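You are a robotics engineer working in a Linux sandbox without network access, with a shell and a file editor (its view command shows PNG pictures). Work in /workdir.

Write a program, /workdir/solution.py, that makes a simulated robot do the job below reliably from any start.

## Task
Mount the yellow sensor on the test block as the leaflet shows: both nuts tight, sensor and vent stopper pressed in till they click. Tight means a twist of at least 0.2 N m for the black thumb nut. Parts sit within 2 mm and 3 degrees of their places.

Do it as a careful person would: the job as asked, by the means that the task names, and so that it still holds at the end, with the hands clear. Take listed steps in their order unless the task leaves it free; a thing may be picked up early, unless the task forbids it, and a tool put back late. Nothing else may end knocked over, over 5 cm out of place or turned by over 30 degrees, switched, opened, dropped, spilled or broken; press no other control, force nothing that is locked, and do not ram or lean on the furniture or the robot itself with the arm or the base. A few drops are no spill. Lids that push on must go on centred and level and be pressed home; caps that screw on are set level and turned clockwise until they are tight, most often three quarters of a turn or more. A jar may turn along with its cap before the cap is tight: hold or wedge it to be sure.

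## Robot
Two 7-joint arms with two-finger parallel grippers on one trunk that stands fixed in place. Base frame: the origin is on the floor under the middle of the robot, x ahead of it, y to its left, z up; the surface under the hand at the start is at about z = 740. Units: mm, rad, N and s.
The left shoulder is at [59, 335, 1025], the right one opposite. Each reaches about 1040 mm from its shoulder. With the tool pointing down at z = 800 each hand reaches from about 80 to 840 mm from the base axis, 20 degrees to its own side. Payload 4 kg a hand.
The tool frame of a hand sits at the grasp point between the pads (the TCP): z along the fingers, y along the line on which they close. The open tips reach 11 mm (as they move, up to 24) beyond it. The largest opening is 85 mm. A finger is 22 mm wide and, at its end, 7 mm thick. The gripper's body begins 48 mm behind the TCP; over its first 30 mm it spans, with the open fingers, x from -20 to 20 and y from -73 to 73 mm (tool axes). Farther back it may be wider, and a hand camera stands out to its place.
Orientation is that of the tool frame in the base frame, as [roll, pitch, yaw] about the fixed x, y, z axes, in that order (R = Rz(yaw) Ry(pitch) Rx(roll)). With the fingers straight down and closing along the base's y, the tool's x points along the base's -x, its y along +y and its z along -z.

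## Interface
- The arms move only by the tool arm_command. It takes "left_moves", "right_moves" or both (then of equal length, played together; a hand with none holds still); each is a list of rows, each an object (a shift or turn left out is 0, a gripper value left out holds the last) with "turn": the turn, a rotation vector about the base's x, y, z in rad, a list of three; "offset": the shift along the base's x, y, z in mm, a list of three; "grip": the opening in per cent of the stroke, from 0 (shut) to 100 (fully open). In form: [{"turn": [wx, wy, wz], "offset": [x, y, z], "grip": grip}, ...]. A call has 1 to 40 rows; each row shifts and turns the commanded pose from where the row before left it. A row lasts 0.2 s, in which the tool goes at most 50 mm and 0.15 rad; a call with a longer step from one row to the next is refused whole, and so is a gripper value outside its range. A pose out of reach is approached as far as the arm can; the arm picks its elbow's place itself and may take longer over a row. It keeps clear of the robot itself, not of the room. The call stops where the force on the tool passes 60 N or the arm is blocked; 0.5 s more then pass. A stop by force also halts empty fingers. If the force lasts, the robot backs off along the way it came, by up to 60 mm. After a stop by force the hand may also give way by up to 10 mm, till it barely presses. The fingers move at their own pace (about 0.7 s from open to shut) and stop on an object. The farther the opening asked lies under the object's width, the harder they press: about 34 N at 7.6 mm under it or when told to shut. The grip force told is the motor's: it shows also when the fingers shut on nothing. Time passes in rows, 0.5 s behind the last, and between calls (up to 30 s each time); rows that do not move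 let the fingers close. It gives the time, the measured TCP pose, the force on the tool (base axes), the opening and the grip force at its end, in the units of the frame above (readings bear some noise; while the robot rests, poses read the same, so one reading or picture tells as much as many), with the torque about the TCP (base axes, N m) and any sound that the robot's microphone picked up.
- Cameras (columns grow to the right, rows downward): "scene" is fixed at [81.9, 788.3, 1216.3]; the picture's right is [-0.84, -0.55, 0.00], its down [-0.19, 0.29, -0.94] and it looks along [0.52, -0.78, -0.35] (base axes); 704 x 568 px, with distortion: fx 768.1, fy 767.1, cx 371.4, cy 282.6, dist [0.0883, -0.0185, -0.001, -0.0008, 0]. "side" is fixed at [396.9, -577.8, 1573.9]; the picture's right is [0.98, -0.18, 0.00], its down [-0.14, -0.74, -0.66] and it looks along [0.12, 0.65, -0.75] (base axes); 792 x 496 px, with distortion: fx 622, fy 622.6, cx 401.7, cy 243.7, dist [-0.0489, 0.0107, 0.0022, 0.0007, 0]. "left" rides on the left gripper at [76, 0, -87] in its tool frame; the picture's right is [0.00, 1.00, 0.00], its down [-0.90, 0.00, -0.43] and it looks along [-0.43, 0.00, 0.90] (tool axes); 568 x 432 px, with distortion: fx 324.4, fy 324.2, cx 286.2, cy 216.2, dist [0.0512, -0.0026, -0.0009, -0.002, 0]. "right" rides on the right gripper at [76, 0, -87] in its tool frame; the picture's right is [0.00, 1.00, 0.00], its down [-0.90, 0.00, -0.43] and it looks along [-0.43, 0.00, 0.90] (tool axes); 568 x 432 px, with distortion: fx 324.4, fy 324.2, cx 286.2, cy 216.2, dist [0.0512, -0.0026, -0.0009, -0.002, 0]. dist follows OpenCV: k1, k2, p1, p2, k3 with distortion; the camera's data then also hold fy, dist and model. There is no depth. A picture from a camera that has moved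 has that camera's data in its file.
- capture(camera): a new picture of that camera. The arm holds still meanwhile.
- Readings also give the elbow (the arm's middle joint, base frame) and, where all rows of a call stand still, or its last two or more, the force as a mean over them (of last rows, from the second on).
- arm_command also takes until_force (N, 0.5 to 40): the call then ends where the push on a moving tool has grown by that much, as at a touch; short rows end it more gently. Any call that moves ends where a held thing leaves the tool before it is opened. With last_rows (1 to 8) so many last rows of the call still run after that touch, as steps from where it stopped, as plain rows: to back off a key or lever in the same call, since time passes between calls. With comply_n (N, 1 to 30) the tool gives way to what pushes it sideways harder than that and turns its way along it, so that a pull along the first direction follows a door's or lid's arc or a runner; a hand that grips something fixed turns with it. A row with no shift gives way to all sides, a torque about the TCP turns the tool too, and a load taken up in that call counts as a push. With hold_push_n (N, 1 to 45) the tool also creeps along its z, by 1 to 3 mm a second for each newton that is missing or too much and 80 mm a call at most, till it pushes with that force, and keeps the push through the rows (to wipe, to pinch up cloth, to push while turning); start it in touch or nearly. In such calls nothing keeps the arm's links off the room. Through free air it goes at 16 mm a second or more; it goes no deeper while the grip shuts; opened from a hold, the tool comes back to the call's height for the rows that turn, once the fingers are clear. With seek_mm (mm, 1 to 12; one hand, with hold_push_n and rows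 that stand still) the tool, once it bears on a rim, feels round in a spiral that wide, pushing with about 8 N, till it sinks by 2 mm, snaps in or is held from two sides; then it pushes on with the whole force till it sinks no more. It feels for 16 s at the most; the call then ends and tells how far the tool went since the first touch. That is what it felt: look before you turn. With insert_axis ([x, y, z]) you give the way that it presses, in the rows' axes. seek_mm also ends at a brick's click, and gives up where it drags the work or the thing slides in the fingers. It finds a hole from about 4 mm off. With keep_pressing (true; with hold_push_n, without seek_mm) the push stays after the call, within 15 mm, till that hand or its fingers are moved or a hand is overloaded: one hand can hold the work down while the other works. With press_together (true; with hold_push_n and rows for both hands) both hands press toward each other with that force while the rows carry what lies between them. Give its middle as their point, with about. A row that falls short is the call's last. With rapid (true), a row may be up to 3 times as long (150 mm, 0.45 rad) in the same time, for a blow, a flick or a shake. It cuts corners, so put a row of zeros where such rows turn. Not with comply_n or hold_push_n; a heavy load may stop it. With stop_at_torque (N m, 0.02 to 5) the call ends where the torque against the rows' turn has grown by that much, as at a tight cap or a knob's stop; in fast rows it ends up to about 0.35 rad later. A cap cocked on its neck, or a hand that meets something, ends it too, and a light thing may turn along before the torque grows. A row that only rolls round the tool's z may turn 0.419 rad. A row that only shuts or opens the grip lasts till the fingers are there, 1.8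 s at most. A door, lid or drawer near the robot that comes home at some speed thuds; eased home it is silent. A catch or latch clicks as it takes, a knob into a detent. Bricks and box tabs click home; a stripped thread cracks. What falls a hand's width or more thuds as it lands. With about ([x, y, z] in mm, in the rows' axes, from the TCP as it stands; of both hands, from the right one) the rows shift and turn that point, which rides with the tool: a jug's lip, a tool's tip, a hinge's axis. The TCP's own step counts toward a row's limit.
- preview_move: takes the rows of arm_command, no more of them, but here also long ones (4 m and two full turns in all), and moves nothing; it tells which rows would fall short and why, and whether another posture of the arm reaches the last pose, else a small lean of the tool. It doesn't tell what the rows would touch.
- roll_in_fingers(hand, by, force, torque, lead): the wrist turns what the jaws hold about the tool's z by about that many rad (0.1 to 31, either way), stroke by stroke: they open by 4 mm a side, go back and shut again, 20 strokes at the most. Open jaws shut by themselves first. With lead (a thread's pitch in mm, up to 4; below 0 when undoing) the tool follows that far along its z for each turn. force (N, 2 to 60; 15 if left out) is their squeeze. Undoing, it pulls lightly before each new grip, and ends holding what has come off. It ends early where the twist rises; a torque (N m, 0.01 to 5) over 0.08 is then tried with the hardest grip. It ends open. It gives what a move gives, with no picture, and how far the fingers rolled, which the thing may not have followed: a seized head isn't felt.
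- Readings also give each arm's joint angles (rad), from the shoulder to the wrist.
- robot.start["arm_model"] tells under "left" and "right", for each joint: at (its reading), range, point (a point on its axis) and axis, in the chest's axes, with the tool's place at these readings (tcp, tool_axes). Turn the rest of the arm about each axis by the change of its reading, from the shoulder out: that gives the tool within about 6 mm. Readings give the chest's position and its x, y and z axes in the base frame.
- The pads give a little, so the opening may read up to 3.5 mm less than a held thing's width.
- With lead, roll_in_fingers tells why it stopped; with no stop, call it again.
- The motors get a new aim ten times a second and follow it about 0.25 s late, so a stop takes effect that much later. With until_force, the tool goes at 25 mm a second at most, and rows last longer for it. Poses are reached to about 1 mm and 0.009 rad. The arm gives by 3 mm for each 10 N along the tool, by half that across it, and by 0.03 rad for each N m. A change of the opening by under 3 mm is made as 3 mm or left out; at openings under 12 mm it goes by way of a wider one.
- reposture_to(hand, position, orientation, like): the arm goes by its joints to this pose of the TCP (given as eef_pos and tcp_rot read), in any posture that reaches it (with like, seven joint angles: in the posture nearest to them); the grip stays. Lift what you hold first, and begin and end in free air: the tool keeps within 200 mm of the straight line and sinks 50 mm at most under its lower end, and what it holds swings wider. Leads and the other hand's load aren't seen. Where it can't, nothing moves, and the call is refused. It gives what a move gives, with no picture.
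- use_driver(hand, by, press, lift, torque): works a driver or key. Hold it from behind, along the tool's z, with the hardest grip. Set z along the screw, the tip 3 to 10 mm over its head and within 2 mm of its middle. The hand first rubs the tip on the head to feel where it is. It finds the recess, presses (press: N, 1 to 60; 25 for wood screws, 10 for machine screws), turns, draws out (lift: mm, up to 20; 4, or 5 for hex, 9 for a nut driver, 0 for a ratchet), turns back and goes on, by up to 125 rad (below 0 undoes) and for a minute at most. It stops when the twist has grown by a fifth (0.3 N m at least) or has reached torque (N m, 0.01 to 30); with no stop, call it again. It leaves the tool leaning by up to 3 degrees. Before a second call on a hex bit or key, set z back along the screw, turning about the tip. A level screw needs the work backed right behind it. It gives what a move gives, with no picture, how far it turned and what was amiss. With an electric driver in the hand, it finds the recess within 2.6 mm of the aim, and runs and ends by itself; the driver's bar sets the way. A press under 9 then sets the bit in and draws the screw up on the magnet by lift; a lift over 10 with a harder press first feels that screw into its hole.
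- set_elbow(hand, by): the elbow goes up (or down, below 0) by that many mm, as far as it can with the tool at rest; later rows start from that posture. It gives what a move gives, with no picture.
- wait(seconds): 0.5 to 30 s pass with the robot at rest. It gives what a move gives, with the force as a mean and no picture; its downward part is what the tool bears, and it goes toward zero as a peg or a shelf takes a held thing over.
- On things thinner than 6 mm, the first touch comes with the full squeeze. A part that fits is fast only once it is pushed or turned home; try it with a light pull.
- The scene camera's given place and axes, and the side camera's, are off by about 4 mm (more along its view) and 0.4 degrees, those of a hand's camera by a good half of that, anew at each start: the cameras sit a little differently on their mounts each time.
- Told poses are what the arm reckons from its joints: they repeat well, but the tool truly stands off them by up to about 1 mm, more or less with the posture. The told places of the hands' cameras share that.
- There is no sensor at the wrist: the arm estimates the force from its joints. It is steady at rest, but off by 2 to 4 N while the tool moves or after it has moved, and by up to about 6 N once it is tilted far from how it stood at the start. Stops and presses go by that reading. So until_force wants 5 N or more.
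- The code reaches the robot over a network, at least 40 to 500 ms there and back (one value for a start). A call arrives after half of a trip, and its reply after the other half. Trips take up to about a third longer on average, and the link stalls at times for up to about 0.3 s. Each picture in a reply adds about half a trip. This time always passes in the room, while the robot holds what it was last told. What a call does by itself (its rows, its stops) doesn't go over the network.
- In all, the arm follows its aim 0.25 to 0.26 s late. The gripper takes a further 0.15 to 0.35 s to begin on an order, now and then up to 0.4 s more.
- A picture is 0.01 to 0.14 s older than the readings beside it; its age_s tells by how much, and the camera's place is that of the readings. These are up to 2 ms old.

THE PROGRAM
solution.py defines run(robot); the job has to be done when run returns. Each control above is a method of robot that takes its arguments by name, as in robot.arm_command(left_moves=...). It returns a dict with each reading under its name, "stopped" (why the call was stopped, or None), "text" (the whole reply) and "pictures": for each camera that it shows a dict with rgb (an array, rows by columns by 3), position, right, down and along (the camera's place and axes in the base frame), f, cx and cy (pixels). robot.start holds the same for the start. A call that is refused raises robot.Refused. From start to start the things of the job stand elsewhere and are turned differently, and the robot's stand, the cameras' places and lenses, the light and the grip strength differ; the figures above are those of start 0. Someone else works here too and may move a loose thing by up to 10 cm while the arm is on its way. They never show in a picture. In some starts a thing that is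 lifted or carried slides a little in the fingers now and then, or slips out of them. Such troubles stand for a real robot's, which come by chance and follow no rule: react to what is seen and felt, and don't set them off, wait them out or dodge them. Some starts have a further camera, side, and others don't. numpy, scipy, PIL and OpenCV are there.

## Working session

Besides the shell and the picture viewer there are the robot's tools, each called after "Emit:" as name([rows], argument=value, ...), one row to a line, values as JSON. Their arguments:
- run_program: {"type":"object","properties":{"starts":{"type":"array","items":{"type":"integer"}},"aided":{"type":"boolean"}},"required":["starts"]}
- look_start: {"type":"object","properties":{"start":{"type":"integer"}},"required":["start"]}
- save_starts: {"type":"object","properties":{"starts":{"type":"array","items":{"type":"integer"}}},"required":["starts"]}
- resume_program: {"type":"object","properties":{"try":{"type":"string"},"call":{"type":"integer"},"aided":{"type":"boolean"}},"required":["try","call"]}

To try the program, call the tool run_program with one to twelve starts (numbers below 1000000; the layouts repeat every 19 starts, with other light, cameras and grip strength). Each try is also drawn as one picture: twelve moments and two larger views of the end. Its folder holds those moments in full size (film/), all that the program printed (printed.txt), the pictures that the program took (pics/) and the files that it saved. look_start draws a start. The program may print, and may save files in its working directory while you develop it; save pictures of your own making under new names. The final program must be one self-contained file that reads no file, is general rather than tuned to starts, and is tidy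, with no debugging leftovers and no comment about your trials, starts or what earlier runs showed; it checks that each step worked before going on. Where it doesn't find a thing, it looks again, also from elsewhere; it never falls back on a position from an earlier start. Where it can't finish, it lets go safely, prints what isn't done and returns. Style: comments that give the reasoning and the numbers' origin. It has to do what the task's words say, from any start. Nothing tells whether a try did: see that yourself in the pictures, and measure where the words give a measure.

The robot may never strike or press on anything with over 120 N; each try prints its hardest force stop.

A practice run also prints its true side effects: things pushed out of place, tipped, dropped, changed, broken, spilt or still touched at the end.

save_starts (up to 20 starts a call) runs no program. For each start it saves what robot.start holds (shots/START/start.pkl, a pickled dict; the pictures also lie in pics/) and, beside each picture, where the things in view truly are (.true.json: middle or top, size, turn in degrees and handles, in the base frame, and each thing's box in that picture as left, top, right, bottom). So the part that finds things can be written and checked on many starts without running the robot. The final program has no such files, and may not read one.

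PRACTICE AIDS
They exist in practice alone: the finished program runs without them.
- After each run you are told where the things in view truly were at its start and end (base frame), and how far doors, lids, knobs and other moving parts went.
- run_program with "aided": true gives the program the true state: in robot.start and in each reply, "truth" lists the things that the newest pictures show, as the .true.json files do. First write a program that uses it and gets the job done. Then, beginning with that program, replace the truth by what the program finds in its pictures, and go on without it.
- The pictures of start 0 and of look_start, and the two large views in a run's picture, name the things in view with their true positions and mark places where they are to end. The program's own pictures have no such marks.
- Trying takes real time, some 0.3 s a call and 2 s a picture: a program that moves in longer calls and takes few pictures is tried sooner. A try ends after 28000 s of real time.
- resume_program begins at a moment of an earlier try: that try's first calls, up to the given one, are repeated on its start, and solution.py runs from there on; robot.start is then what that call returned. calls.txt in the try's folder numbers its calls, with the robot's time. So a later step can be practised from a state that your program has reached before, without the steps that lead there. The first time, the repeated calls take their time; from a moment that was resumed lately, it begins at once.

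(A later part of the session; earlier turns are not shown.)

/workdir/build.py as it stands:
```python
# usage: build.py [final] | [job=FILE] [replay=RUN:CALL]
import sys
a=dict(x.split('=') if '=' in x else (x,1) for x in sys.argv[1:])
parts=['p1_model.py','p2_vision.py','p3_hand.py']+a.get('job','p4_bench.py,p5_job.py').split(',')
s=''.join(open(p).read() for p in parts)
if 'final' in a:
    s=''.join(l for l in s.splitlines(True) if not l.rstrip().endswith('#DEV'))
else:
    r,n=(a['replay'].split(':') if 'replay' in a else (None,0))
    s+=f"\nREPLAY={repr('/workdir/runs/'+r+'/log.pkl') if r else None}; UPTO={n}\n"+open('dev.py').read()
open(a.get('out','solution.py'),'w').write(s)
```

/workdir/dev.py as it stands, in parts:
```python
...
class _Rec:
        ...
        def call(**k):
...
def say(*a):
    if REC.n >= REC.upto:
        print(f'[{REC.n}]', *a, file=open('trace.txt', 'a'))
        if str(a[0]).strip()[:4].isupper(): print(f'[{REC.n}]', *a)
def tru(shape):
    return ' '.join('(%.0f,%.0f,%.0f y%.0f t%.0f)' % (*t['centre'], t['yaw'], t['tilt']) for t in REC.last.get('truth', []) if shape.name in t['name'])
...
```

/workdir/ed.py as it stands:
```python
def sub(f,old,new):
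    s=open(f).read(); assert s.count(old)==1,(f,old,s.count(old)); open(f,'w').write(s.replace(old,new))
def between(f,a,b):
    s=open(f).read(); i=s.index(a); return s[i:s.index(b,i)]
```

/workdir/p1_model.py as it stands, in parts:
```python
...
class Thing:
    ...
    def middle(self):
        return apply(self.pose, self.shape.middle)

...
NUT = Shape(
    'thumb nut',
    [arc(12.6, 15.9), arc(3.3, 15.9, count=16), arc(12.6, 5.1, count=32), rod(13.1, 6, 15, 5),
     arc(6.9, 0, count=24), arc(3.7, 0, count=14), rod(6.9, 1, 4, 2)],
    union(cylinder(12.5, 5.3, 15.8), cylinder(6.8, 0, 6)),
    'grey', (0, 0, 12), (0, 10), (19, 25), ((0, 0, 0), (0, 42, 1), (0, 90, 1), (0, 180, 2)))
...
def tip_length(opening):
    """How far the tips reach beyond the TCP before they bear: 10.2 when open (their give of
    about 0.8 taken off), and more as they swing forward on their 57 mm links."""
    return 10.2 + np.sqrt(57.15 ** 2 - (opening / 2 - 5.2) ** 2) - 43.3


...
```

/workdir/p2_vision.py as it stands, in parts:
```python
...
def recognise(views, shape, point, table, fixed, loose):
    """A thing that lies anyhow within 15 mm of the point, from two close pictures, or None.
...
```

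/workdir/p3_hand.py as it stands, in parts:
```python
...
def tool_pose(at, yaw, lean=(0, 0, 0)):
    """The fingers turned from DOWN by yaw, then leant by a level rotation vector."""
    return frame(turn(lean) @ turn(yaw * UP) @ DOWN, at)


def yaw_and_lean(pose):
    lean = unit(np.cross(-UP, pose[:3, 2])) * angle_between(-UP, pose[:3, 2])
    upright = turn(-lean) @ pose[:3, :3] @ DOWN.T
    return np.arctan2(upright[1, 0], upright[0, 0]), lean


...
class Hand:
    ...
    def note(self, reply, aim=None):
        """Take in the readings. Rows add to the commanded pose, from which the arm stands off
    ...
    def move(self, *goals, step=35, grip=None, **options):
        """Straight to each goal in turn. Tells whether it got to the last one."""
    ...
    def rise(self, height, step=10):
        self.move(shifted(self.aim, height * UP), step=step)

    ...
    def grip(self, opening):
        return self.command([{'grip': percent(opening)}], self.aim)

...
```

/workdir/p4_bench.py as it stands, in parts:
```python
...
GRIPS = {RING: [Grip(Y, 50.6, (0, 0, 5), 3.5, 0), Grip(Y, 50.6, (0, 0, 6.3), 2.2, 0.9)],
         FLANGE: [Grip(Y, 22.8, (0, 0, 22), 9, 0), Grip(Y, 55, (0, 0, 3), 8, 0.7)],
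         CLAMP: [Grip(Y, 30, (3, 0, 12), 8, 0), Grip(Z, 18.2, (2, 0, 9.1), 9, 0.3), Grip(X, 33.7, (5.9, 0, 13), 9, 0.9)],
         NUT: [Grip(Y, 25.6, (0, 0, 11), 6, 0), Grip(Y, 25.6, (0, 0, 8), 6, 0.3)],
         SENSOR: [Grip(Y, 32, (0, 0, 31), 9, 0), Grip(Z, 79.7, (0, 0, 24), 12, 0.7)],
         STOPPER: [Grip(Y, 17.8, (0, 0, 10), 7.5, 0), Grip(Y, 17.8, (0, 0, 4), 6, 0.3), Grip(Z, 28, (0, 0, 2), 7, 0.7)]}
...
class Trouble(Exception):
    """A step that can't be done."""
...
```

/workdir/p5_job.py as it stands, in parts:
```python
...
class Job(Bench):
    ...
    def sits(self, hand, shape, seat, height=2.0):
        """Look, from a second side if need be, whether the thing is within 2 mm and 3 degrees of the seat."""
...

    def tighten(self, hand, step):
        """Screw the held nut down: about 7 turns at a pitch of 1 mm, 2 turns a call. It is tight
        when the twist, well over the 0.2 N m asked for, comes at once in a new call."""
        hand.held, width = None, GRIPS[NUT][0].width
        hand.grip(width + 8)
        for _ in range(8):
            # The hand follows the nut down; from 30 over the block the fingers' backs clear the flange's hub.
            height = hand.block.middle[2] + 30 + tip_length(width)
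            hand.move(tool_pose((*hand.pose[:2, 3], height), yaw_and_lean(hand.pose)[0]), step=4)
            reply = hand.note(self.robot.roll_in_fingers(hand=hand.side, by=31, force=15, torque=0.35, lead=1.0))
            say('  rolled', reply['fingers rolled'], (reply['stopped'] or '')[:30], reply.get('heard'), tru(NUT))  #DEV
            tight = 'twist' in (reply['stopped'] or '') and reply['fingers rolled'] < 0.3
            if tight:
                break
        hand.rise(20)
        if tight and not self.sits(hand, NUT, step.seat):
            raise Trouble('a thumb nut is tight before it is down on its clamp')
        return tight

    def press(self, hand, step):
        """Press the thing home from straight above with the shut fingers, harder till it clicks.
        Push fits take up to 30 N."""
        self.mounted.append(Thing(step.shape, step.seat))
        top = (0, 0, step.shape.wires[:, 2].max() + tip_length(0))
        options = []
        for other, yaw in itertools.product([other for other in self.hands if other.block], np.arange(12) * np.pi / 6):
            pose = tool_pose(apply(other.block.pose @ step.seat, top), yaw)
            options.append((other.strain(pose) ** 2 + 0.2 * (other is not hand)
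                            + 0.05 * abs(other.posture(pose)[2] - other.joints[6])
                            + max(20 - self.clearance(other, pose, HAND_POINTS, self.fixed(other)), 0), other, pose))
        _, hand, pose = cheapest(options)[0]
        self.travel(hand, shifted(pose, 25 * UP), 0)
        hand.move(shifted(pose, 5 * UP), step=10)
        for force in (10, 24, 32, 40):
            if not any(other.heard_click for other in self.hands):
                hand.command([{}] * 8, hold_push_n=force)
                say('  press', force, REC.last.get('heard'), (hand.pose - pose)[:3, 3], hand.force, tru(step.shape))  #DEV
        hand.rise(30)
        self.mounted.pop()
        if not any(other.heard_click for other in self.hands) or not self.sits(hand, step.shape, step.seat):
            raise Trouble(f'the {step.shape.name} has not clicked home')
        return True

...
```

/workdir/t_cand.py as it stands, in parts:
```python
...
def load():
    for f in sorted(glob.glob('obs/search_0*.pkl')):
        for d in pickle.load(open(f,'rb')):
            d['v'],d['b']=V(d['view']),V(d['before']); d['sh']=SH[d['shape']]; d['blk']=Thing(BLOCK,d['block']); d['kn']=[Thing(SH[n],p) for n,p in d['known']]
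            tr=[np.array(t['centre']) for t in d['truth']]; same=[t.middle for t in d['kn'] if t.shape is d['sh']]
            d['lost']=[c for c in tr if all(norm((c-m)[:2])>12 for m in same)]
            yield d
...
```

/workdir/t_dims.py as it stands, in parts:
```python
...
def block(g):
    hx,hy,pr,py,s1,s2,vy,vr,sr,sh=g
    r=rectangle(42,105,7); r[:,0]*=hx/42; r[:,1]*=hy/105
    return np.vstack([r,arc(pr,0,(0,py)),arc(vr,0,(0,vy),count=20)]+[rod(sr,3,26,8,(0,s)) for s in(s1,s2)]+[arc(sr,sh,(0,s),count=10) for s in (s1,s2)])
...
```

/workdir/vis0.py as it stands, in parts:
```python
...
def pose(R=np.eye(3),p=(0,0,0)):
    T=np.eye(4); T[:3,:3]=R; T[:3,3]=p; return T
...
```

Emit:
run_program(starts=[31,32,33,34,35,36], aided=true)

```text
start 31: the program ran to its end; ended at 1402 s after 473 calls; force stops 0; side effects: none; picture: runs/041_start31/film.png
truly, at the start (base frame, mm): centring ring middle [690.0, 370.0, 745.0], turned -87.0 degrees; adapter flange middle [518.0, 356.0, 755.0], turned -83.0 degrees; claw clamp middle [429.0, 22.0, 749.0], turned -112.0 degrees; claw clamp middle [807.0, -197.0, 749.0], turned 107.0 degrees; black thumb nut middle [593.0, -108.0, 748.0], turned -7.0 degrees; black thumb nut middle [468.0, -60.0, 748.0], turned -85.0 degrees; yellow sensor middle [421.0, 229.0, 756.0], turned 167.0 degrees; vent stopper middle [658.0, -31.0, 749.0], turned -95.0 degrees; red scrap tray middle [610.0, 560.0, 754.0], turned -90.0 degrees; sensor stand middle [720.0, 190.0, 751.0], turned -90.0 degrees
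truly, at the end (base frame, mm): centring ring middle [580.0, 80.0, 776.0], turned -113.0 degrees; adapter flange middle [580.0, 80.0, 793.0], turned -113.0 degrees; claw clamp middle [580.0, 116.0, 783.0], turned 90.0 degrees; claw clamp middle [580.0, 45.0, 783.0], turned -90.0 degrees; black thumb nut middle [580.0, 122.0, 800.0], turned -16.0 degrees; black thumb nut middle [580.0, 38.0, 800.0], turned 176.0 degrees; yellow sensor middle [580.0, 80.0, 832.0], turned -150.0 degrees; vent stopper middle [580.0, -12.0, 776.0], turned -145.0 degrees; silver end plate middle [430.0, -610.0, 755.0], turned -90.0 degrees; red scrap tray middle [610.0, 560.0, 754.0], turned -90.0 degrees; black middle plate middle [430.0, -730.0, 745.0], turned -90.0 degrees; thin stator middle [530.0, -730.0, 749.0], turned -90.0 degrees; thick stator middle [630.0, -730.0, 753.0], turned -90.0 degrees
[63] DROPPED centring ring [110. 305. -19.] (692,370,745 y-87 t0)
[107] DROPPED adapter flange [-47. 221. -13.] (523,326,755 y-89 t0)
[154] DROPPED claw clamp [-128.  -30.   -5.] (439,23,749 y-126 t0) (807,-197,749 y107 t0)
[260] DROPPED thumb nut [ 0. 57. 45.] (580,122,806 y21 t0) (468,-60,748 y-85 t0)
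[311] DROPPED thumb nut [  1. -27.  54.] (580,122,800 y-16 t0) (470,38,767 y57 t126)
cpu 230 calls 473

start 32: the program ran to its end; ended at 1287 s after 458 calls; force stops 0; side effects: none; picture: runs/041_start32/film.png
truly, at the start (base frame, mm): centring ring middle [485.0, -38.0, 745.0], turned -113.0 degrees; adapter flange middle [592.0, 153.0, 755.0], turned -120.0 degrees; claw clamp middle [683.0, -302.0, 749.0], turned -113.0 degrees; claw clamp middle [784.0, -278.0, 749.0], turned 86.0 degrees; black thumb nut middle [712.0, -143.0, 748.0], turned -58.0 degrees; black thumb nut middle [564.0, -246.0, 748.0], turned 179.0 degrees; yellow sensor middle [663.0, 251.0, 756.0], turned -74.0 degrees; vent stopper middle [717.0, 1.0, 749.0], turned 62.0 degrees
truly, at the end (base frame, mm): centring ring middle [631.0, -20.0, 776.0], turned -137.0 degrees; adapter flange middle [630.0, -20.0, 793.0], turned -136.0 degrees; claw clamp middle [630.0, 17.0, 783.0], turned 90.0 degrees; claw clamp middle [630.0, -56.0, 783.0], turned -90.0 degrees; black thumb nut middle [630.0, 22.0, 800.0], turned -63.0 degrees; black thumb nut middle [630.0, -62.0, 800.0], turned 136.0 degrees; yellow sensor middle [630.0, -20.0, 832.0], turned 75.0 degrees; vent stopper middle [630.0, -112.0, 776.0], turned -133.0 degrees; silver end plate middle [480.0, -710.0, 755.0], turned -90.0 degrees; red scrap tray middle [660.0, 460.0, 754.0], turned -90.0 degrees
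[59] DROPPED centring ring [-145.   -3.  -19.] (484,-41,745 y-113 t0)
[107] DROPPED adapter flange [-24. 123.  48.] (595,136,755 y-125 t0)
[162] DROPPED claw clamp [  45. -230.   -7.] (677,-287,749 y-101 t0) (784,-278,749 y86 t0)
[232] DROPPED claw clamp [-130. -232.   -8.] (630,17,783 y90 t0) (474,-309,749 y-148 t0)
[313] DROPPED thumb nut [  0. -27.  57.] (630,22,800 y-63 t0) (640,-136,782 y168 t180)
cpu 238 calls 458

start 33: the program ran to its end; ended at 856 s after 302 calls; force stops 0; side effects: none; picture: runs/041_start33/film.png
truly, at the start (base frame, mm): centring ring middle [453.0, 97.0, 745.0], turned 58.0 degrees; adapter flange middle [562.0, 121.0, 755.0], turned 115.0 degrees; claw clamp middle [696.0, -91.0, 749.0], turned -168.0 degrees; claw clamp middle [699.0, -272.0, 749.0], turned 121.0 degrees; black thumb nut middle [597.0, -332.0, 748.0], turned 177.0 degrees; black thumb nut middle [473.0, -156.0, 748.0], turned 112.0 degrees; yellow sensor middle [660.0, 241.0, 756.0], turned 103.0 degrees; vent stopper middle [713.0, 145.0, 749.0], turned 142.0 degrees; sensor leaflet middle [880.0, -152.0, 873.0], turned -88.0 degrees; red scrap tray middle [610.0, 410.0, 754.0], turned -90.0 degrees
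truly, at the end (base frame, mm): centring ring middle [579.0, -70.0, 776.0], turned 31.0 degrees; adapter flange middle [580.0, -70.0, 793.0], turned 99.0 degrees; claw clamp middle [580.0, -34.0, 783.0], turned 90.0 degrees; claw clamp middle [580.0, -106.0, 783.0], turned -90.0 degrees; black thumb nut middle [394.0, -454.0, 750.0], turned -172.0 degrees; black thumb nut middle [580.0, -28.0, 800.0], turned 69.0 degrees; yellow sensor middle [660.0, 241.0, 756.0], turned 103.0 degrees; vent stopper middle [713.0, 145.0, 749.0], turned 142.0 degrees; red scrap tray middle [610.0, 410.0, 754.0], turned -90.0 degrees; silver end plate middle [430.0, -760.0, 755.0], turned -90.0 degrees; new filter element middle [600.0, 770.0, 768.0], turned -90.0 degrees
[59] DROPPED centring ring [-127.  181.  -19.] (453,97,745 y61 t0)
[105] DROPPED adapter flange [-11. 134.  48.] (560,93,755 y115 t0)
[163] DROPPED claw clamp [97.  3. 54.] (695,-89,749 y-168 t0) (699,-272,749 y121 t0)
[274] DROPPED thumb nut [  1. -50.  53.] (497,-376,754 y-9 t68) (580,-28,800 y69 t0)
Stopped: the thumb nut lies where no hand can take it. Not mounted: thumb nut, yellow sensor, vent stopper
cpu 251 calls 302

start 34: the program ran to its end; ended at 1951 s after 740 calls; force stops 0; side effects: none; picture: runs/041_start34/film.png
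truly, at the start (base frame, mm): centring ring middle [647.0, 285.0, 745.0], turned -179.0 degrees; adapter flange middle [444.0, 201.0, 755.0], turned -32.0 degrees; claw clamp middle [665.0, -251.0, 749.0], turned -63.0 degrees; claw clamp middle [538.0, -171.0, 749.0], turned 142.0 degrees; black thumb nut middle [484.0, 26.0, 748.0], turned -23.0 degrees; black thumb nut middle [675.0, -62.0, 748.0], turned 67.0 degrees; yellow sensor middle [507.0, 373.0, 756.0], turned -66.0 degrees; vent stopper middle [447.0, 95.0, 749.0], turned -153.0 degrees; sensor stand middle [720.0, 190.0, 751.0], turned -90.0 degrees; red scrap tray middle [610.0, 560.0, 754.0], turned -90.0 degrees
truly, at the end (base frame, mm): centring ring middle [580.0, 80.0, 776.0], turned -176.0 degrees; adapter flange middle [580.0, 80.0, 793.0], turned -64.0 degrees; claw clamp middle [580.0, 44.0, 783.0], turned -90.0 degrees; claw clamp middle [580.0, 116.0, 783.0], turned 90.0 degrees; black thumb nut middle [580.0, 38.0, 800.0], turned -72.0 degrees; black thumb nut middle [580.0, 122.0, 800.0], turned 47.0 degrees; yellow sensor middle [507.0, 373.0, 756.0], turned -66.0 degrees; vent stopper middle [447.0, 95.0, 749.0], turned -153.0 degrees; silver end plate middle [430.0, -610.0, 755.0], turned -90.0 degrees; red scrap tray middle [610.0, 560.0, 754.0], turned -90.0 degrees; black middle plate middle [430.0, -730.0, 745.0], turned -90.0 degrees; thin stator middle [530.0, -730.0, 749.0], turned -90.0 degrees; thick stator middle [630.0, -730.0, 753.0], turned -90.0 degrees
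[57] DROPPED centring ring [ 68. 220. -18.] (646,285,745 y-179 t0)
[101] DROPPED adapter flange [-86.  92.  48.] (478,202,755 y-47 t0)
[147] DROPPED claw clamp [ -34. -163.   53.] (665,-251,749 y-63 t0) (536,-161,749 y139 t0)
[270] DROPPED thumb nut [ -0. -27.  45.] (580,38,806 y-27 t0) (580,122,800 y47 t0)
[329] DROPPED thumb nut [ -0. -27.  55.] (580,38,800 y-73 t0) (580,122,800 y47 t0)
[348] DROPPED thumb nut [ -0. -26.  55.] (580,38,800 y-73 t0) (580,122,800 y47 t0)
[367] DROPPED thumb nut [ -0. -27.  55.] (580,38,800 y-73 t0) (580,122,800 y47 t0)
[386] DROPPED thumb nut [  0. -27.  57.] (580,38,800 y-73 t0) (580,122,800 y47 t0)
[405] DROPPED thumb nut [ -1. -27.  56.] (580,38,800 y-73 t0) (580,122,800 y47 t0)
[424] DROPPED thumb nut [ -1. -27.  56.] (580,38,800 y-73 t0) (580,122,800 y47 t0)
[443] DROPPED thumb nut [ -0. -27.  54.] (580,38,800 y-73 t0) (580,122,800 y47 t0)
[462] DROPPED thumb nut [ -1. -27.  56.] (580,38,800 y-73 t0) (580,122,800 y47 t0)
[481] DROPPED thumb nut [  0. -27.  56.] (580,38,800 y-73 t0) (580,122,800 y47 t0)
[500] DROPPED thumb nut [ -1. -27.  57.] (580,38,800 y-73 t0) (580,122,800 y47 t0)
[519] DROPPED thumb nut [ -1. -28.  56.] (580,38,800 y-73 t0) (580,122,800 y47 t0)
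[538] DROPPED thumb nut [  1. -27.  56.] (580,38,800 y-73 t0) (580,122,800 y47 t0)
[557] DROPPED thumb nut [  2. -28.  54.] (580,38,800 y-73 t0) (580,122,800 y47 t0)
[576] DROPPED thumb nut [  0. -27.  55.] (580,38,800 y-73 t0) (580,122,800 y47 t0)
[595] DROPPED thumb nut [  0. -27.  55.] (580,38,800 y-73 t0) (580,122,800 y47 t0)
[614] DROPPED thumb nut [ -0. -28.  58.] (580,38,800 y-73 t0) (580,122,800 y47 t0)
[633] DROPPED thumb nut [  1. -27.  55.] (580,38,800 y-73 t0) (580,122,800 y47 t0)
[652] DROPPED thumb nut [ -0. -27.  56.] (580,38,800 y-73 t0) (580,122,800 y47 t0)
[671] DROPPED thumb nut [  0. -27.  57.] (580,38,800 y-73 t0) (580,122,800 y47 t0)
[690] DROPPED thumb nut [ -1. -27.  56.] (580,38,800 y-72 t0) (580,122,800 y47 t0)
[709] DROPPED thumb nut [  0. -26.  56.] (580,38,800 y-72 t0) (580,122,800 y47 t0)
[728] DROPPED thumb nut [  0. -27.  54.] (580,38,800 y-72 t0) (580,122,800 y47 t0)
Stopped: the thumb nut does not go into its place. Not mounted: thumb nut, yellow sensor, vent stopper
cpu 462 calls 740

start 35: the program ran to its end; ended at 1286 s after 470 calls; force stops 0; side effects: none; picture: runs/041_start35/film.png
truly, at the start (base frame, mm): centring ring middle [687.0, 396.0, 745.0], turned -123.0 degrees; adapter flange middle [687.0, 70.0, 755.0], turned 89.0 degrees; claw clamp middle [672.0, -292.0, 749.0], turned -73.0 degrees; claw clamp middle [468.0, -232.0, 749.0], turned 26.0 degrees; black thumb nut middle [657.0, -214.0, 748.0], turned -21.0 degrees; black thumb nut middle [678.0, -112.0, 748.0], turned 174.0 degrees; yellow sensor middle [376.0, 277.0, 756.0], turned -17.0 degrees; vent stopper middle [518.0, 174.0, 749.0], turned -113.0 degrees; sensor stand middle [720.0, 190.0, 751.0], turned -90.0 degrees
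truly, at the end (base frame, mm): centring ring middle [580.0, 80.0, 776.0], turned -121.0 degrees; adapter flange middle [580.0, 80.0, 793.0], turned 93.0 degrees; claw clamp middle [580.0, 44.0, 783.0], turned -90.0 degrees; claw clamp middle [579.0, 116.0, 783.0], turned 89.0 degrees; black thumb nut middle [580.0, 38.0, 800.0], turned -10.0 degrees; black thumb nut middle [580.0, 122.0, 800.0], turned 164.0 degrees; yellow sensor middle [580.0, 80.0, 832.0], turned 74.0 degrees; vent stopper middle [580.0, -12.0, 776.0], turned -57.0 degrees; silver end plate middle [430.0, -610.0, 755.0], turned -90.0 degrees; red scrap tray middle [610.0, 560.0, 754.0], turned -90.0 degrees; black middle plate middle [430.0, -730.0, 745.0], turned -90.0 degrees; thin stator middle [530.0, -730.0, 749.0], turned -90.0 degrees; thick stator middle [630.0, -730.0, 753.0], turned -90.0 degrees
[66] DROPPED centring ring [107. 331. -19.] (687,396,745 y-123 t0)
[124] DROPPED adapter flange [64.  9. 47.] (686,71,755 y97 t0)
[176] DROPPED claw clamp [ -88. -228.   -7.] (672,-292,749 y-73 t0) (476,-192,749 y48 t0)
[270] DROPPED thumb nut [ 0. 57. 46.] (657,-214,748 y-21 t0) (580,122,806 y-153 t0)
[325] DROPPED thumb nut [ 14. -73.  54.] (540,-136,756 y19 t117) (580,122,800 y164 t0)
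cpu 228 calls 470

start 36: the program ran to its end; ended at 1454 s after 576 calls; force stops 0; side effects: none; picture: runs/041_start36/film.png
truly, at the start (base frame, mm): centring ring middle [593.0, 219.0, 745.0], turned -100.0 degrees; adapter flange middle [798.0, 47.0, 755.0], turned 118.0 degrees; claw clamp middle [739.0, 264.0, 749.0], turned -173.0 degrees; claw clamp middle [604.0, -260.0, 749.0], turned -77.0 degrees; black thumb nut middle [664.0, -116.0, 748.0], turned 106.0 degrees; black thumb nut middle [652.0, -218.0, 748.0], turned -90.0 degrees; yellow sensor middle [560.0, 2.0, 756.0], turned -138.0 degrees; vent stopper middle [610.0, 352.0, 749.0], turned 45.0 degrees
truly, at the end (base frame, mm): centring ring middle [681.0, 80.0, 776.0], turned -139.0 degrees; adapter flange middle [680.0, 80.0, 793.0], turned 174.0 degrees; claw clamp middle [680.0, 116.0, 783.0], turned 90.0 degrees; claw clamp middle [680.0, 44.0, 783.0], turned -90.0 degrees; black thumb nut middle [680.0, 122.0, 800.0], turned 44.0 degrees; black thumb nut middle [680.0, 38.0, 800.0], turned -106.0 degrees; yellow sensor middle [680.0, 80.0, 832.0], turned -127.0 degrees; vent stopper middle [680.0, -12.0, 776.0], turned -151.0 degrees; silver end plate middle [530.0, -610.0, 755.0], turned -90.0 degrees; black middle plate middle [530.0, -730.0, 745.0], turned -90.0 degrees; red scrap tray middle [710.0, 560.0, 754.0], turned -90.0 degrees; thin stator middle [630.0, -730.0, 749.0], turned -90.0 degrees
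[57] DROPPED centring ring [-88. 154. -19.] (593,219,745 y-100 t0)
[103] DROPPED adapter flange [71. -7. 50.] (788,47,755 y109 t0)
[163] DROPPED adapter flange [-67.  30.  49.] (565,107,755 y179 t0)
[207] DROPPED claw clamp [ 45. 164.  50.] (729,252,749 y-180 t0) (604,-260,749 y-77 t0)
[331] DROPPED thumb nut [-54. -43.  54.] (567,-66,748 y-20 t179) (652,-218,748 y-90 t0)
[430] DROPPED thumb nut [ -29. -285.  -14.] (680,122,800 y44 t0) (651,-218,748 y-92 t0)
[496] DROPPED yellow sensor [-91. -45.  61.] (524,16,756 y38 t90)
cpu 296 calls 576
```

```bash
cd /workdir
c() { sed 's/np.float64//; s/array//' | cut -c1-210; }; echo 33; awk -F'[][]' '$2>=265' runs/041_start33/trace.txt | c; echo 34; awk -F'[][]' '$2>=255 && $2<=350' runs/041_start34/trace.txt | c; echo 31;  awk -F'[][]' '$2>=255 && $2<=305' runs/041_start31/trace.txt | c; grep -h "VIA\|FLY\|BARRED" runs/041*/trace.txt
```

```text
33
[266] thumb nut right 0.03 [ 597.45 -333.04  752.76] 0.8 err [ 0.5 -1.   0.8] w 25.6 lean [0. 0.] stage None
[271]   grip 25.7 17.6
[274] DROPPED thumb nut [  1. -50.  53.] (497,-376,754 y-9 t68) (580,-28,800 y69 t0)
[284]   examine thumb nut [591.83 -20.52 790.76] None (394,-454,750 y-172 t39) (580,-28,800 y69 t0)
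[284]   examine thumb nut [592.3   -9.45 815.76] None (394,-454,750 y-172 t39) (580,-28,800 y69 t0)
[292]   examine thumb nut [785.  47. 750.] None (394,-454,750 y-172 t39) (580,-28,800 y69 t0)
[292]   examine thumb nut [771.14  51.74 775.  ] None (394,-454,750 y-172 t39) (580,-28,800 y69 t0)
[300]   examine thumb nut [ 789. -356.  750.] None (394,-454,750 y-172 t39) (580,-28,800 y69 t0)
[300]   examine thumb nut [ 774.84 -321.46  775.  ] (0.58, (104.0), ([ 213.4, -275. ,  -45.5])) (394,-454,750 y-172 t39) (580,-28,800 y69 t0)
34
[257]   sits 0.8 [ 0.03 -0.03 -0.15] [ 0.33 -0.68  0.  ] (484,26,748 y-23 t0) (580,122,800 y47 t0)
[260] thumb nut right 0.01 [483.27  25.12 752.46] 0.82 err [-0.7 -0.9  0.5] w 25.6 lean [0. 0.] stage None
[265]   grip 25.4 18.0
[269]   in hand 0.65 0.65 0.66 [-0.22  0.01  0.11] [ 0.   0.9 -0. ] true [-0.6 -1.8  0.4] (580,39,824 y-23 t1) (580,122,800 y47 t0)
[270] DROPPED thumb nut [ -0. -27.  45.] (580,38,806 y-27 t0) (580,122,800 y47 t0)
[282]   examine thumb nut [582.18  34.39 790.41] (0.75, (0.0), ([-0.1, -1.1,  1. ])) (580,38,806 y-27 t0) (580,122,800 y47 t0)
[285] thumb nut left 0.0 [579.98  37.16 811.  ] 0.87 err [-0.  -0.8  1. ] w 25.6 lean [0. 0.] stage None
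[290]   grip 25.4 18.5
[294]   in hand 0.68 0.74 0.74 [-0.08 -0.04  0.48] [ 0.   0.6 -0. ] true [ 0.3 -1.1  0.5] (579,38,824 y-30 t0) (580,122,800 y47 t0)
[296]   lowered [ 0.09 -0.08 -0.57] [-2.   2.2  2.9]
[299]   rolled 17.104  None (580,38,803 y72 t0) (580,122,800 y47 t0)
[301]   rolled 12.566  None (580,38,801 y73 t0) (580,122,800 y47 t0)
[303]   rolled 8.535 the twist at the wrist rose to None (580,38,800 y-65 t0) (580,122,800 y47 t0)
[305]   rolled 2.635 the twist at the wrist rose to None (580,38,800 y-67 t0) (580,122,800 y47 t0)
[307]   rolled 0.541 the twist at the wrist rose to None (580,38,800 y-67 t0) (580,122,800 y47 t0)
[309]   rolled 0.367 the twist at the wrist rose to None (580,38,800 y-67 t0) (580,122,800 y47 t0)
[311]   rolled 3.176 the twist at the wrist rose to None (580,38,800 y-70 t0) (580,122,800 y47 t0)
[313]   rolled 3.735 the twist at the wrist rose to None (580,38,800 y-73 t0) (580,122,800 y47 t0)
[320]   examine thumb nut [579.96  37.03 804.45] (0.71, (0.0), ([-0.3, -0.8,  0.8])) (580,38,800 y-73 t0) (580,122,800 y47 t0)
[323] thumb nut left 0.23 [579.93  37.02 804.77] 0.72 err [-0.1 -1.   0.8] w 25.6 lean [0. 0.] stage None
[328]   grip 26.1 18.1
[329] DROPPED thumb nut [ -0. -27.  55.] (580,38,800 y-73 t0) (580,122,800 y47 t0)
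[339]   examine thumb nut [581.81  35.16 790.41] (0.71, (0.0), ([-0.2, -0.9,  1. ])) (580,38,800 y-73 t0) (580,122,800 y47 t0)
[342] thumb nut left 0.2 [580.03  37.14 804.97] 0.83 err [ 0.  -0.9  1. ] w 25.6 lean [0. 0.] stage None
[347]   grip 25.4 19.2
[348] DROPPED thumb nut [ -0. -26.  55.] (580,38,800 y-73 t0) (580,122,800 y47 t0)
31
[255]   grip 25.9 18.8
[259]   in hand 0.64 0.64 0.64 [-0.82  0.03 -0.  ] [ 0.  -0.1  0. ] true [-0.2  0.5  0.5] (580,122,825 y23 t1) (468,-60,748 y-85 t0)
[260] DROPPED thumb nut [ 0. 57. 45.] (580,122,806 y21 t0) (468,-60,748 y-85 t0)
[270]   examine thumb nut [578.59 139.2  791.12] (0.7, (0.0), ([-1. ,  0.1,  0.9])) (580,122,806 y21 t0) (468,-60,748 y-85 t0)
[273]   sits 0.73 [ 0.65  0.06 -0.18] [0.15 0.1  0.  ] (581,80,793 y-113 t0)
[276] thumb nut left 0.01 [578.75 121.79 810.92] 0.81 err [-1.3 -0.2  0.9] w 25.6 lean [0. 0.] stage None
[281]   grip 25.6 17.8
[285]   in hand 0.63 0.67 0.67 [ 0.   -0.02  0.58] [ 0.   0.7 -0. ] true [-1.1 -0.8  0.1] (580,123,825 y20 t0) (468,-60,748 y-85 t0)
[287]   lowered [-0.08 -0.16 -1.  ] [ 0.3 -0.3 -0.2]
[290]   rolled 17.104  None (580,122,803 y116 t0) (468,-60,748 y-85 t0)
[292]   rolled 12.566  None (580,122,801 y111 t0) (468,-60,748 y-85 t0)
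[294]   rolled 8.43 the twist at the wrist rose to None (580,122,800 y-13 t0) (468,-60,748 y-85 t0)
[296]   rolled 0.035 the twist at the wrist rose to None (580,122,800 y-16 t0) (468,-60,748 y-85 t0)
[300]   sits 0.75 [-0.1   0.03 -0.64] [-0.22 -0.43 -0.  ] (580,122,800 y-16 t0) (468,-60,748 y-85 t0)
[303] thumb nut left 0.01 [466.98 -60.45 753.12] 0.77 err [-1.  -0.5  1.1] w 25.6 lean [0. 0.] stage None
```

```bash
cd /workdir; python3 - <<'E'
import pickle,numpy as np,cv2
L=pickle.load(open('runs/041_start34/log.pkl','rb'))
for n,(name,k,r) in enumerate(L[:330]):
    if name=='roll_in_fingers':
        s=k['hand']; t=[t for t in r.get('truth',[]) if 'nut' in t['name']]
        print(n,s,r['fingers rolled'],r['time_s']-L[n-1][2].get('time_s',0),r[s+'_wrist_torque'],r[s+'_eef_pos'],r['stopped'],r.get('heard'))
print(L[311][2]['text']); print([t for t in L[311][2]['truth'] if 'nut' in t['name']][0])
L=pickle.load(open('runs/041_start33/log.pkl','rb'))
ims=[cv2.imdecode(list(L[n][2]['pictures'].values())[0]['rgb'],1)[...,::-1] for n in range(293,301) if L[n][0]=='capture']
cv2.imwrite('v/a.png',np.hstack(ims[-2:]))
E
grep -h "rolled" runs/0[234]*/trace.txt | grep twist | awk '{print $3}' | sort -n | awk '{printf "%.2f ",$1}'
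```

```text
245 right 16.406 64.89999999999998 [-0.19, -0.2, 0.31] [580.1, 121.8, 825.8] None None
247 right 12.566 59.60000000000002 [0.05, -0.18, 0.3] [579.9, 122.3, 826.3] None None
249 right 9.268 62.799999999999955 [-0.16, -0.29, 0.27] [579.6, 121.5, 827.5] the twist at the wrist rose to the torque asked for None
251 right 0.96 16.09999999999991 [-0.02, -0.25, 0.13] [579.7, 121.7, 828.2] the twist at the wrist rose to the torque asked for None
253 right 0.017 11.600000000000023 [-0.23, -0.3, 0.3] [579.7, 121.7, 828.4] the twist at the wrist rose to the torque asked for None
299 left 17.104 65.30000000000007 [-0.01, -0.11, 0.03] [580.1, 38.0, 824.9] None None
301 left 12.566 59.19999999999993 [0.17, -0.47, 0.1] [579.7, 38.0, 826.5] None None
303 left 8.535 63.10000000000002 [0.0, -0.32, 0.06] [579.5, 37.6, 827.4] the twist at the wrist rose to the torque asked for None
305 left 2.635 28.399999999999977 [0.04, -0.08, -0.11] [579.6, 37.7, 828.9] the twist at the wrist rose to the torque asked for None
307 left 0.541 14.0 [0.14, 0.0, -0.11] [579.5, 37.9, 827.6] the twist at the wrist rose to the torque asked for None
309 left 0.367 13.700000000000045 [0.05, -0.03, -0.14] [579.2, 38.1, 827.7] the twist at the wrist rose to the torque asked for None
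311 left 3.176 35.69999999999993 [0.12, -0.18, -0.15] [579.6, 38.0, 828.4] the twist at the wrist rose to the torque asked for None
313 left 3.735 42.0 [0.13, -0.32, 0.01] [579.3, 38.2, 828.1] the twist at the wrist rose to the torque asked for None
time_s: 1012.3
left_eef_pos: [579.6, 38.0, 828.4]
left_tcp_rot: [3.135, 0.003, -0.633]
left_contact_force: [-0.4, -0.7, -0.4]
left_mean force: [-0.34, -0.65, -0.39]
left_wrist_torque: [0.12, -0.18, -0.15]
left_width: 37.8
left_grasp_force: 0.0
left_joint angles: [0.468, 0.883, -0.08, 1.206, 0.063, 1.059, 0.086]
left_elbow: [352.0, 188.9, 1292.1]
right_eef_pos: [380.5, -478.6, 1019.8]
right_tcp_rot: [3.14, 0.002, 1.573]
right_contact_force: [-1.3, 0.4, -0.4]
right_mean force: [-1.14, 0.41, -0.25]
right_wrist_torque: [-0.25, -0.09, 0.11]
right_width: 37.4
right_grasp_force: 0.1
right_joint angles: [-0.555, 0.147, -0.136, 1.791, 0.023, 1.206, 1.984]
right_elbow: [108.0, -366.0, 1440.7]
chest position: [-0.1, -0.0, 1024.8]
chest axes: [[1.0, 0.0, 0.0], [0.0, 1.0, 0.0], [0.0, 0.0, 1.0]]
fingers rolled: 3.176
strokes: 5
stopped: the twist at the wrist rose to the torque asked for
{'name': 'black thumb nut', 'centre': [580.0, 38.0, 800.0], 'size': [26.0, 25.0, 16.0], 'yaw': -70.0, 'tilt': 0, 'foot_top_z': [792.0, 808.0]}
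0.00 0.02 0.02 0.02 0.02 0.02 0.02 0.02 0.02 0.02 0.02 0.02 0.02 0.02 0.02 0.02 0.02 0.02 0.02 0.02 0.02 0.02 0.02 0.02 0.02 0.02 0.02 0.02 0.02 0.02 0.02 0.02 0.02 0.02 0.02 0.02 0.02 0.02 0.02 0.02 0.02 0.02 0.02 0.02 0.02 0.02 0.02 0.04 0.04 0.04 0.04 0.04 0.04 0.04 0.04 0.04 0.04 0.04 0.04 0.04 0.04 0.04 0.04 0.04 0.04 0.04 0.04 0.04 0.04 0.04 0.04 0.04 0.19 0.37 0.37 0.38 0.38 0.38 0.38 0.38 0.38 0.38 0.38 0.38 0.40 0.54 0.91 0.91 0.96 2.44 2.63 3.18 3.19 3.65 3.73 4.71 4.73 4.97 5.17 5.17 5.29 5.66 5.90 5.92 5.99 6.51 6.62 7.40 7.40 7.85 7.85 7.85 7.94 7.98 8.10 8.29 8.31 8.31 8.31 8.32 8.36 8.39 8.41 8.41 8.43 8.43 8.43 8.43 8.43 8.54 8.66 8.67 8.74 8.78 8.78 8.87 8.90 9.27 9.44 9.65 9.65 10.54 10.66 10.66 10.75 11.00 11.00 11.00 11.03 11.43 11.43 11.45 11.45 11.45 11.57 11.57 11.82 11.82 11.89 11.89 11.89 11.90 11.92 12.01 12.37 12.37 
```

View /workdir/v/a.png

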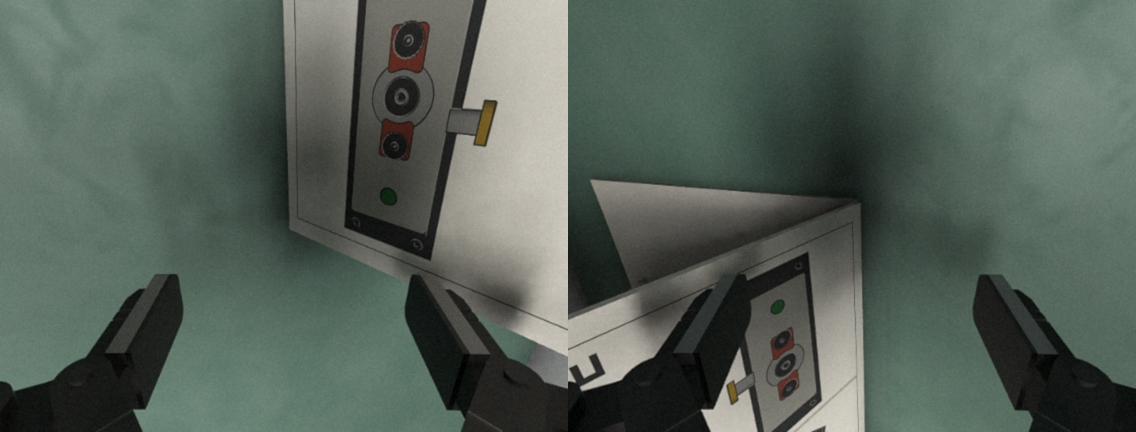

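```bash
cd /workdir; python3 - <<'E'
import pickle,glob,numpy as np
for d in sorted(glob.glob('runs/0[234]*_start*/log.pkl')):
    if d<'runs/027': continue
    try: L=pickle.load(open(d,'rb'))
    except Exception: continue
    out=[];last=-9
    for n,(name,k,r) in enumerate(L):
        if name=='roll_in_fingers' and 'truth' in r:
            s=k['hand']; p=np.array(r[s+'_eef_pos'][:2]); t=sorted([t for t in r['truth'] if 'nut' in t['name']],key=lambda t:np.hypot(*(t['centre'][:2]-p)))
            if not t: continue
            if n-last>2: out.append('|')
            last=n
            if r['stopped']: out.append('%.1f@%d/%d'%(r['fingers rolled'],t[0]['centre'][2],t[0]['yaw']))
    if out: print(d[5:16],' '.join(out))
E
cat > x_torq.py <<'E'

def run(robot):
    import pickle
    L=pickle.load(open('/workdir/runs/'+RUN+'/log.pkl','rb')); R=robot._r
    side=L[CALL][1]['hand']; 
    def go(rows,**o):
        r=R.arm_command(**{side+'_moves':rows},**o); p=np.array(r[side+'_eef_pos'][:2])
        t=sorted([t for t in r.get('truth',[]) if 'nut' in t['name']],key=lambda t:np.hypot(*(t['centre'][:2]-p)))
        return '%.3f:%.2f:%s'%(r[side+'_tcp_rot'][2],r[side+'_wrist_torque'][2],t and t[0]['yaw'])
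    R.capture(camera=side)
    print('free',[go([{'turn':[0,0,s*0.02]},{},{}]) for s in (1,1,1,-1,-1,-1)])
    print('grip',go([{'grip':0}]),go([{}]*3))
    print('cw',[go([{'turn':[0,0,-0.012]},{},{}]) for _ in range(4)])
    print('ccw',[go([{'turn':[0,0,0.015]},{},{}]) for _ in range(30)])
RUN,CALL='041_start34',303
E
python3 build.py job=p4_bench.py,p5_job.py,x_torq.py
```

```text
027_start0/ | 11.4@800/147 0.4@800/142 0.0@800/138 | 8.9@800/-110 0.4@800/-114 0.0@800/-118
027_start10 | 7.9@800/-156 0.0@800/-159 | 5.0@800/-125 0.0@800/-129
027_start12 | 8.4@800/-21 0.0@800/-25 | 7.9@800/-147 0.4@800/-155 0.0@800/-158
027_start5/ | 11.4@800/-97 0.0@800/-108 | 4.7@800/-34 0.0@800/-45
027_start8/ | 7.9@800/-5 0.2@800/-14 | 10.7@800/66 0.0@800/64
027_start9/ | 5.9@800/101 0.0@800/97 | 11.0@800/-10 0.9@800/-22 0.0@800/-25
028_start1/ | 11.9@800/3 0.0@800/-4 | 7.9@800/179 0.0@800/172
028_start12 | 11.9@800/-26 0.0@800/-29 | 11.0@800/-100 0.4@800/-104 0.0@800/-109
028_start13 | 9.7@800/-58 0.0@800/-64 | 9.4@800/-160 0.9@800/-161 0.0@800/-161
028_start14 | 8.4@800/82 0.0@800/77 | 8.1@800/129 0.0@800/125
028_start15 | 6.0@800/52 0.0@800/46 | 8.7@800/-67 0.4@800/-74 0.0@800/-76
028_start16 | 11.8@800/159 0.0@800/153 | 11.6@800/-37 0.0@800/-41
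029_start17 | 8.4@800/106 0.0@800/100 | 11.9@800/-100 0.0@800/-105 | 0.0@800/98
029_start18 | 8.8@800/163 0.0@800/159 | 8.7@800/-78 0.0@800/-81 | 0.0@800/158
029_start2/ | 8.3@800/128 0.0@800/118 | 10.5@800/109 0.0@800/99 | 0.0@800/117
029_start3/ | 11.4@800/161 0.0@800/152 | 8.3@800/-17 0.0@800/-29 | 0.0@800/156
030_start25 | 11.4@800/134 0.0@800/130 | 11.0@800/175 0.4@800/172 0.0@800/168
030_start26 | | 5.7@800/33 0.0@800/30 | 7.4@800/-38 0.0@800/-43
030_start30 | 10.7@800/-7 0.0@800/-11 | 5.2@800/-158 0.0@800/-163
032_start19 | 8.9@800/144 0.0@800/137 | 8.4@800/141 0.0@800/138
032_start20 | 11.9@800/4 0.4@800/0 0.0@800/-3 | 8.3@800/168 0.0@800/168
032_start21 | 5.2@800/127 0.4@800/122 0.0@800/118 | 11.0@800/119 0.4@800/117 0.0@800/114
032_start22 | 8.3@800/162 0.0@800/152 | 7.4@800/177 0.0@800/169
032_start23 | 11.4@800/32 0.4@800/26 0.0@800/23 | 10.8@800/-90 0.0@800/-102
032_start24 | 12.4@800/-101 0.0@800/-103 | 8.4@800/-42 0.0@800/-47
033_start21 | 5.2@800/127 0.4@800/122 0.0@800/118 | 11.0@800/119 0.4@800/117 0.0@800/114
034_start22 | 8.3@800/162 0.0@800/152 | 7.4@800/177 0.0@800/169
036_start27 | | 2.4@800/3 0.0@800/1 | 9.7@800/72 0.0@800/66
036_start28 | 5.3@800/103 0.0@800/101 | 5.9@800/22 0.0@800/14
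039_start31 | 11.8@800/-88 0.0@800/-92
039_start32 | 6.5@800/-58 0.0@800/-63 | 8.3@800/-169 0.0@800/-172
039_start33 | | 3.2@800/77 0.0@800/74 | | 3.6@800/13 0.0@800/11
039_start36 | 8.4@800/-23 0.0@800/-29 | 11.9@800/-93 0.4@800/-97 0.0@800/-101
041_start31 | 8.4@800/-13 0.0@800/-16 | 8.4@800/179 0.0@800/176
041_start32 | 6.6@800/-62 0.0@800/-63 | 8.8@800/140 0.0@800/136
041_start33 | 8.4@800/76 0.0@800/69
041_start34 | 9.3@800/48 1.0@800/47 0.0@800/47 | 8.5@800/-65 2.6@800/-67 0.5@800/-67 0.4@800/-67 3.2@800/-70 3.7@800/-73
041_start35 | 8.7@800/166 0.0@800/164 | 8.0@800/-2 0.0@800/-10
041_start36 | 12.4@800/48 0.0@800/44 | 12.0@800/-99 0.0@800/-106
```

Emit:
resume_program(try="041_start34", call=303, aided=true)

```text
start 34: the program ran to its end; ended at 971 s after 43 calls; force stops 0; side effects: kf nut0 is still touched; picture: runs/042_start34/film.png
truly, at the start (base frame, mm): centring ring middle [647.0, 285.0, 745.0], turned -179.0 degrees; adapter flange middle [444.0, 201.0, 755.0], turned -32.0 degrees; claw clamp middle [665.0, -251.0, 749.0], turned -63.0 degrees; claw clamp middle [538.0, -171.0, 749.0], turned 142.0 degrees; black thumb nut middle [484.0, 26.0, 748.0], turned -23.0 degrees; black thumb nut middle [675.0, -62.0, 748.0], turned 67.0 degrees; yellow sensor middle [507.0, 373.0, 756.0], turned -66.0 degrees; vent stopper middle [447.0, 95.0, 749.0], turned -153.0 degrees; sensor stand middle [720.0, 190.0, 751.0], turned -90.0 degrees; red scrap tray middle [610.0, 560.0, 754.0], turned -90.0 degrees
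truly, at the end (base frame, mm): centring ring middle [580.0, 80.0, 776.0], turned -176.0 degrees; adapter flange middle [580.0, 80.0, 793.0], turned -64.0 degrees; claw clamp middle [580.0, 44.0, 783.0], turned -90.0 degrees; claw clamp middle [580.0, 116.0, 783.0], turned 90.0 degrees; black thumb nut middle [580.0, 38.0, 800.0], turned -48.0 degrees; black thumb nut middle [580.0, 122.0, 800.0], turned 47.0 degrees; yellow sensor middle [507.0, 373.0, 756.0], turned -66.0 degrees; vent stopper middle [447.0, 95.0, 749.0], turned -153.0 degrees; sensor stand middle [720.0, 190.0, 751.0], turned -90.0 degrees; silver end plate middle [430.0, -610.0, 755.0], turned -90.0 degrees; sensor leaflet middle [900.0, 131.0, 873.0], turned -85.0 degrees; black middle plate middle [430.0, -730.0, 745.0], turned -90.0 degrees; thin stator middle [530.0, -730.0, 749.0], turned -90.0 degrees; thick stator middle [630.0, -730.0, 753.0], turned -90.0 degrees
free ['-1.173:0.03:-65.0', '-1.148:0.08:-65.0', '-1.131:0.12:-65.0', '-1.149:0.05:-65.0', '-1.166:0.09:-65.0', '-1.190:0.04:-65.0']
grip -1.188:0.10:-65.0 -1.187:0.19:-65.0
cw ['-1.194:0.46:-65.0', '-1.206:0.39:-65.0', '-1.216:0.25:-66.0', '-1.227:0.26:-66.0']
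ccw ['-1.220:-0.01:-66.0', '-1.208:0.10:-66.0', '-1.193:-0.11:-66.0', '-1.182:-0.10:-66.0', '-1.165:-0.06:-66.0', '-1.150:-0.15:-65.0', '-1.136:-0.08:-65.0', '-1.122:-0.10:-65.0', '-1.110:-0.25:-65.0', '-1.096:-0.16:-64.0', '-1.079:-0.18:-64.0', '-1.067:-0.19:-63.0', '-1.049:-0.27:-63.0', '-1.035:-0.26:-62.0', '-1.021:0.03:-61.0', '-1.004:-0.02:-60.0', '-0.989:-0.04:-60.0', '-0.976:-0.14:-59.0', '-0.956:0.04:-58.0', '-0.943:-0.15:-57.0', '-0.929:-0.01:-56.0', '-0.915:0.07:-55.0', '-0.899:-0.05:-55.0', '-0.885:-0.05:-54.0', '-0.868:-0.11:-53.0', '-0.853:-0.01:-52.0', '-0.837:0.03:-51.0', '-0.822:0.02:-50.0', '-0.808:-0.04:-49.0', '-0.790:-0.13:-48.0']
cpu 0 calls 0
```

```bash
cd /workdir
python3 - <<'E'
from ed import *
f='p5_job.py'
sub(f,between(f,'    def tighten(self','    def press(self'),'''    def tighten(self, hand, step):
        """Screw the held nut down: about 7 turns at a pitch of 1 mm, 2 turns a call. It is tight
        when two calls in a row end at 0.35 N m: the 0.2 asked for, and 0.15 for the reading's error."""
        hand.held, width, stops = None, GRIPS[NUT][0].width, 0
        hand.grip(width + 8)
        for _ in range(12):
            # The hand follows the nut down; from 30 over the block the fingers' backs clear the flange's hub.
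            height = hand.block.middle[2] + 30 + tip_length(width)
            hand.move(tool_pose((*hand.pose[:2, 3], height), yaw_and_lean(hand.pose)[0]), step=4)
            reply = hand.note(self.robot.roll_in_fingers(hand=hand.side, by=31, force=15, torque=0.35, lead=1.0))
            say('  rolled', reply['fingers rolled'], (reply['stopped'] or '')[:30], reply.get('heard'), tru(NUT))  #DEV
            stops = stops + 1 if 'twist' in (reply['stopped'] or '') else 0
            if stops == 2:
                break
        hand.rise(20)
        down = self.sits(hand, NUT, step.seat)
        if down != (stops == 2):
            raise Trouble('a thumb nut ' + ('does not get tight' if down else 'jams above its clamp'))
        return down

''')
E
cat t_exam.py; grep -c examine runs/0[34]*/trace.txt | grep -v ':0' | tr '\n' ' '
```

```text
# re-run the examine steps of logged runs offline: t_exam.py RUN:CALL (call of the second picture) ...
from replay import *
import numpy as np,time,re
g=program('p4_bench.py,p5_job.py,x_slip.py'); globals().update({k:v for k,v in g.items() if not k.startswith('__')})
class Stop(Exception): pass
g['mysay']=lambda *a: print(g['REC'].n,*a) if 'examine' in a[0] else None
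for a in sys.argv[1:]:
    run,n=a.split(':'); _S.update({'left': None, 'done': set(), 'rng': None}); t=time.time()
    replay(g,run,int(n)); print(run,round(time.time()-t))
runs/030_start25/trace.txt:4 runs/030_start26/trace.txt:3 runs/030_start30/trace.txt:1 runs/032_start19/trace.txt:7 runs/032_start20/trace.txt:5 runs/032_start21/trace.txt:15 runs/032_start22/trace.txt:10 runs/032_start23/trace.txt:2 runs/032_start24/trace.txt:6 runs/033_start21/trace.txt:4 runs/034_start22/trace.txt:12 runs/035_start27/trace.txt:8 runs/035_start28/trace.txt:8 runs/035_start29/trace.txt:1 runs/036_start27/trace.txt:6 runs/036_start28/trace.txt:6 runs/036_start29/trace.txt:2 runs/037_start29/trace.txt:27 runs/038_start29/trace.txt:2 runs/039_start31/trace.txt:31 runs/039_start32/trace.txt:16 runs/039_start33/trace.txt:25 runs/039_start34/trace.txt:4 runs/039_start35/trace.txt:37 runs/039_start36/trace.txt:14 runs/041_start31/trace.txt:11 runs/041_start32/trace.txt:8 runs/041_start33/trace.txt:11 runs/041_start34/trace.txt:27 runs/041_start35/trace.txt:11 runs/041_start36/trace.txt:13 
```

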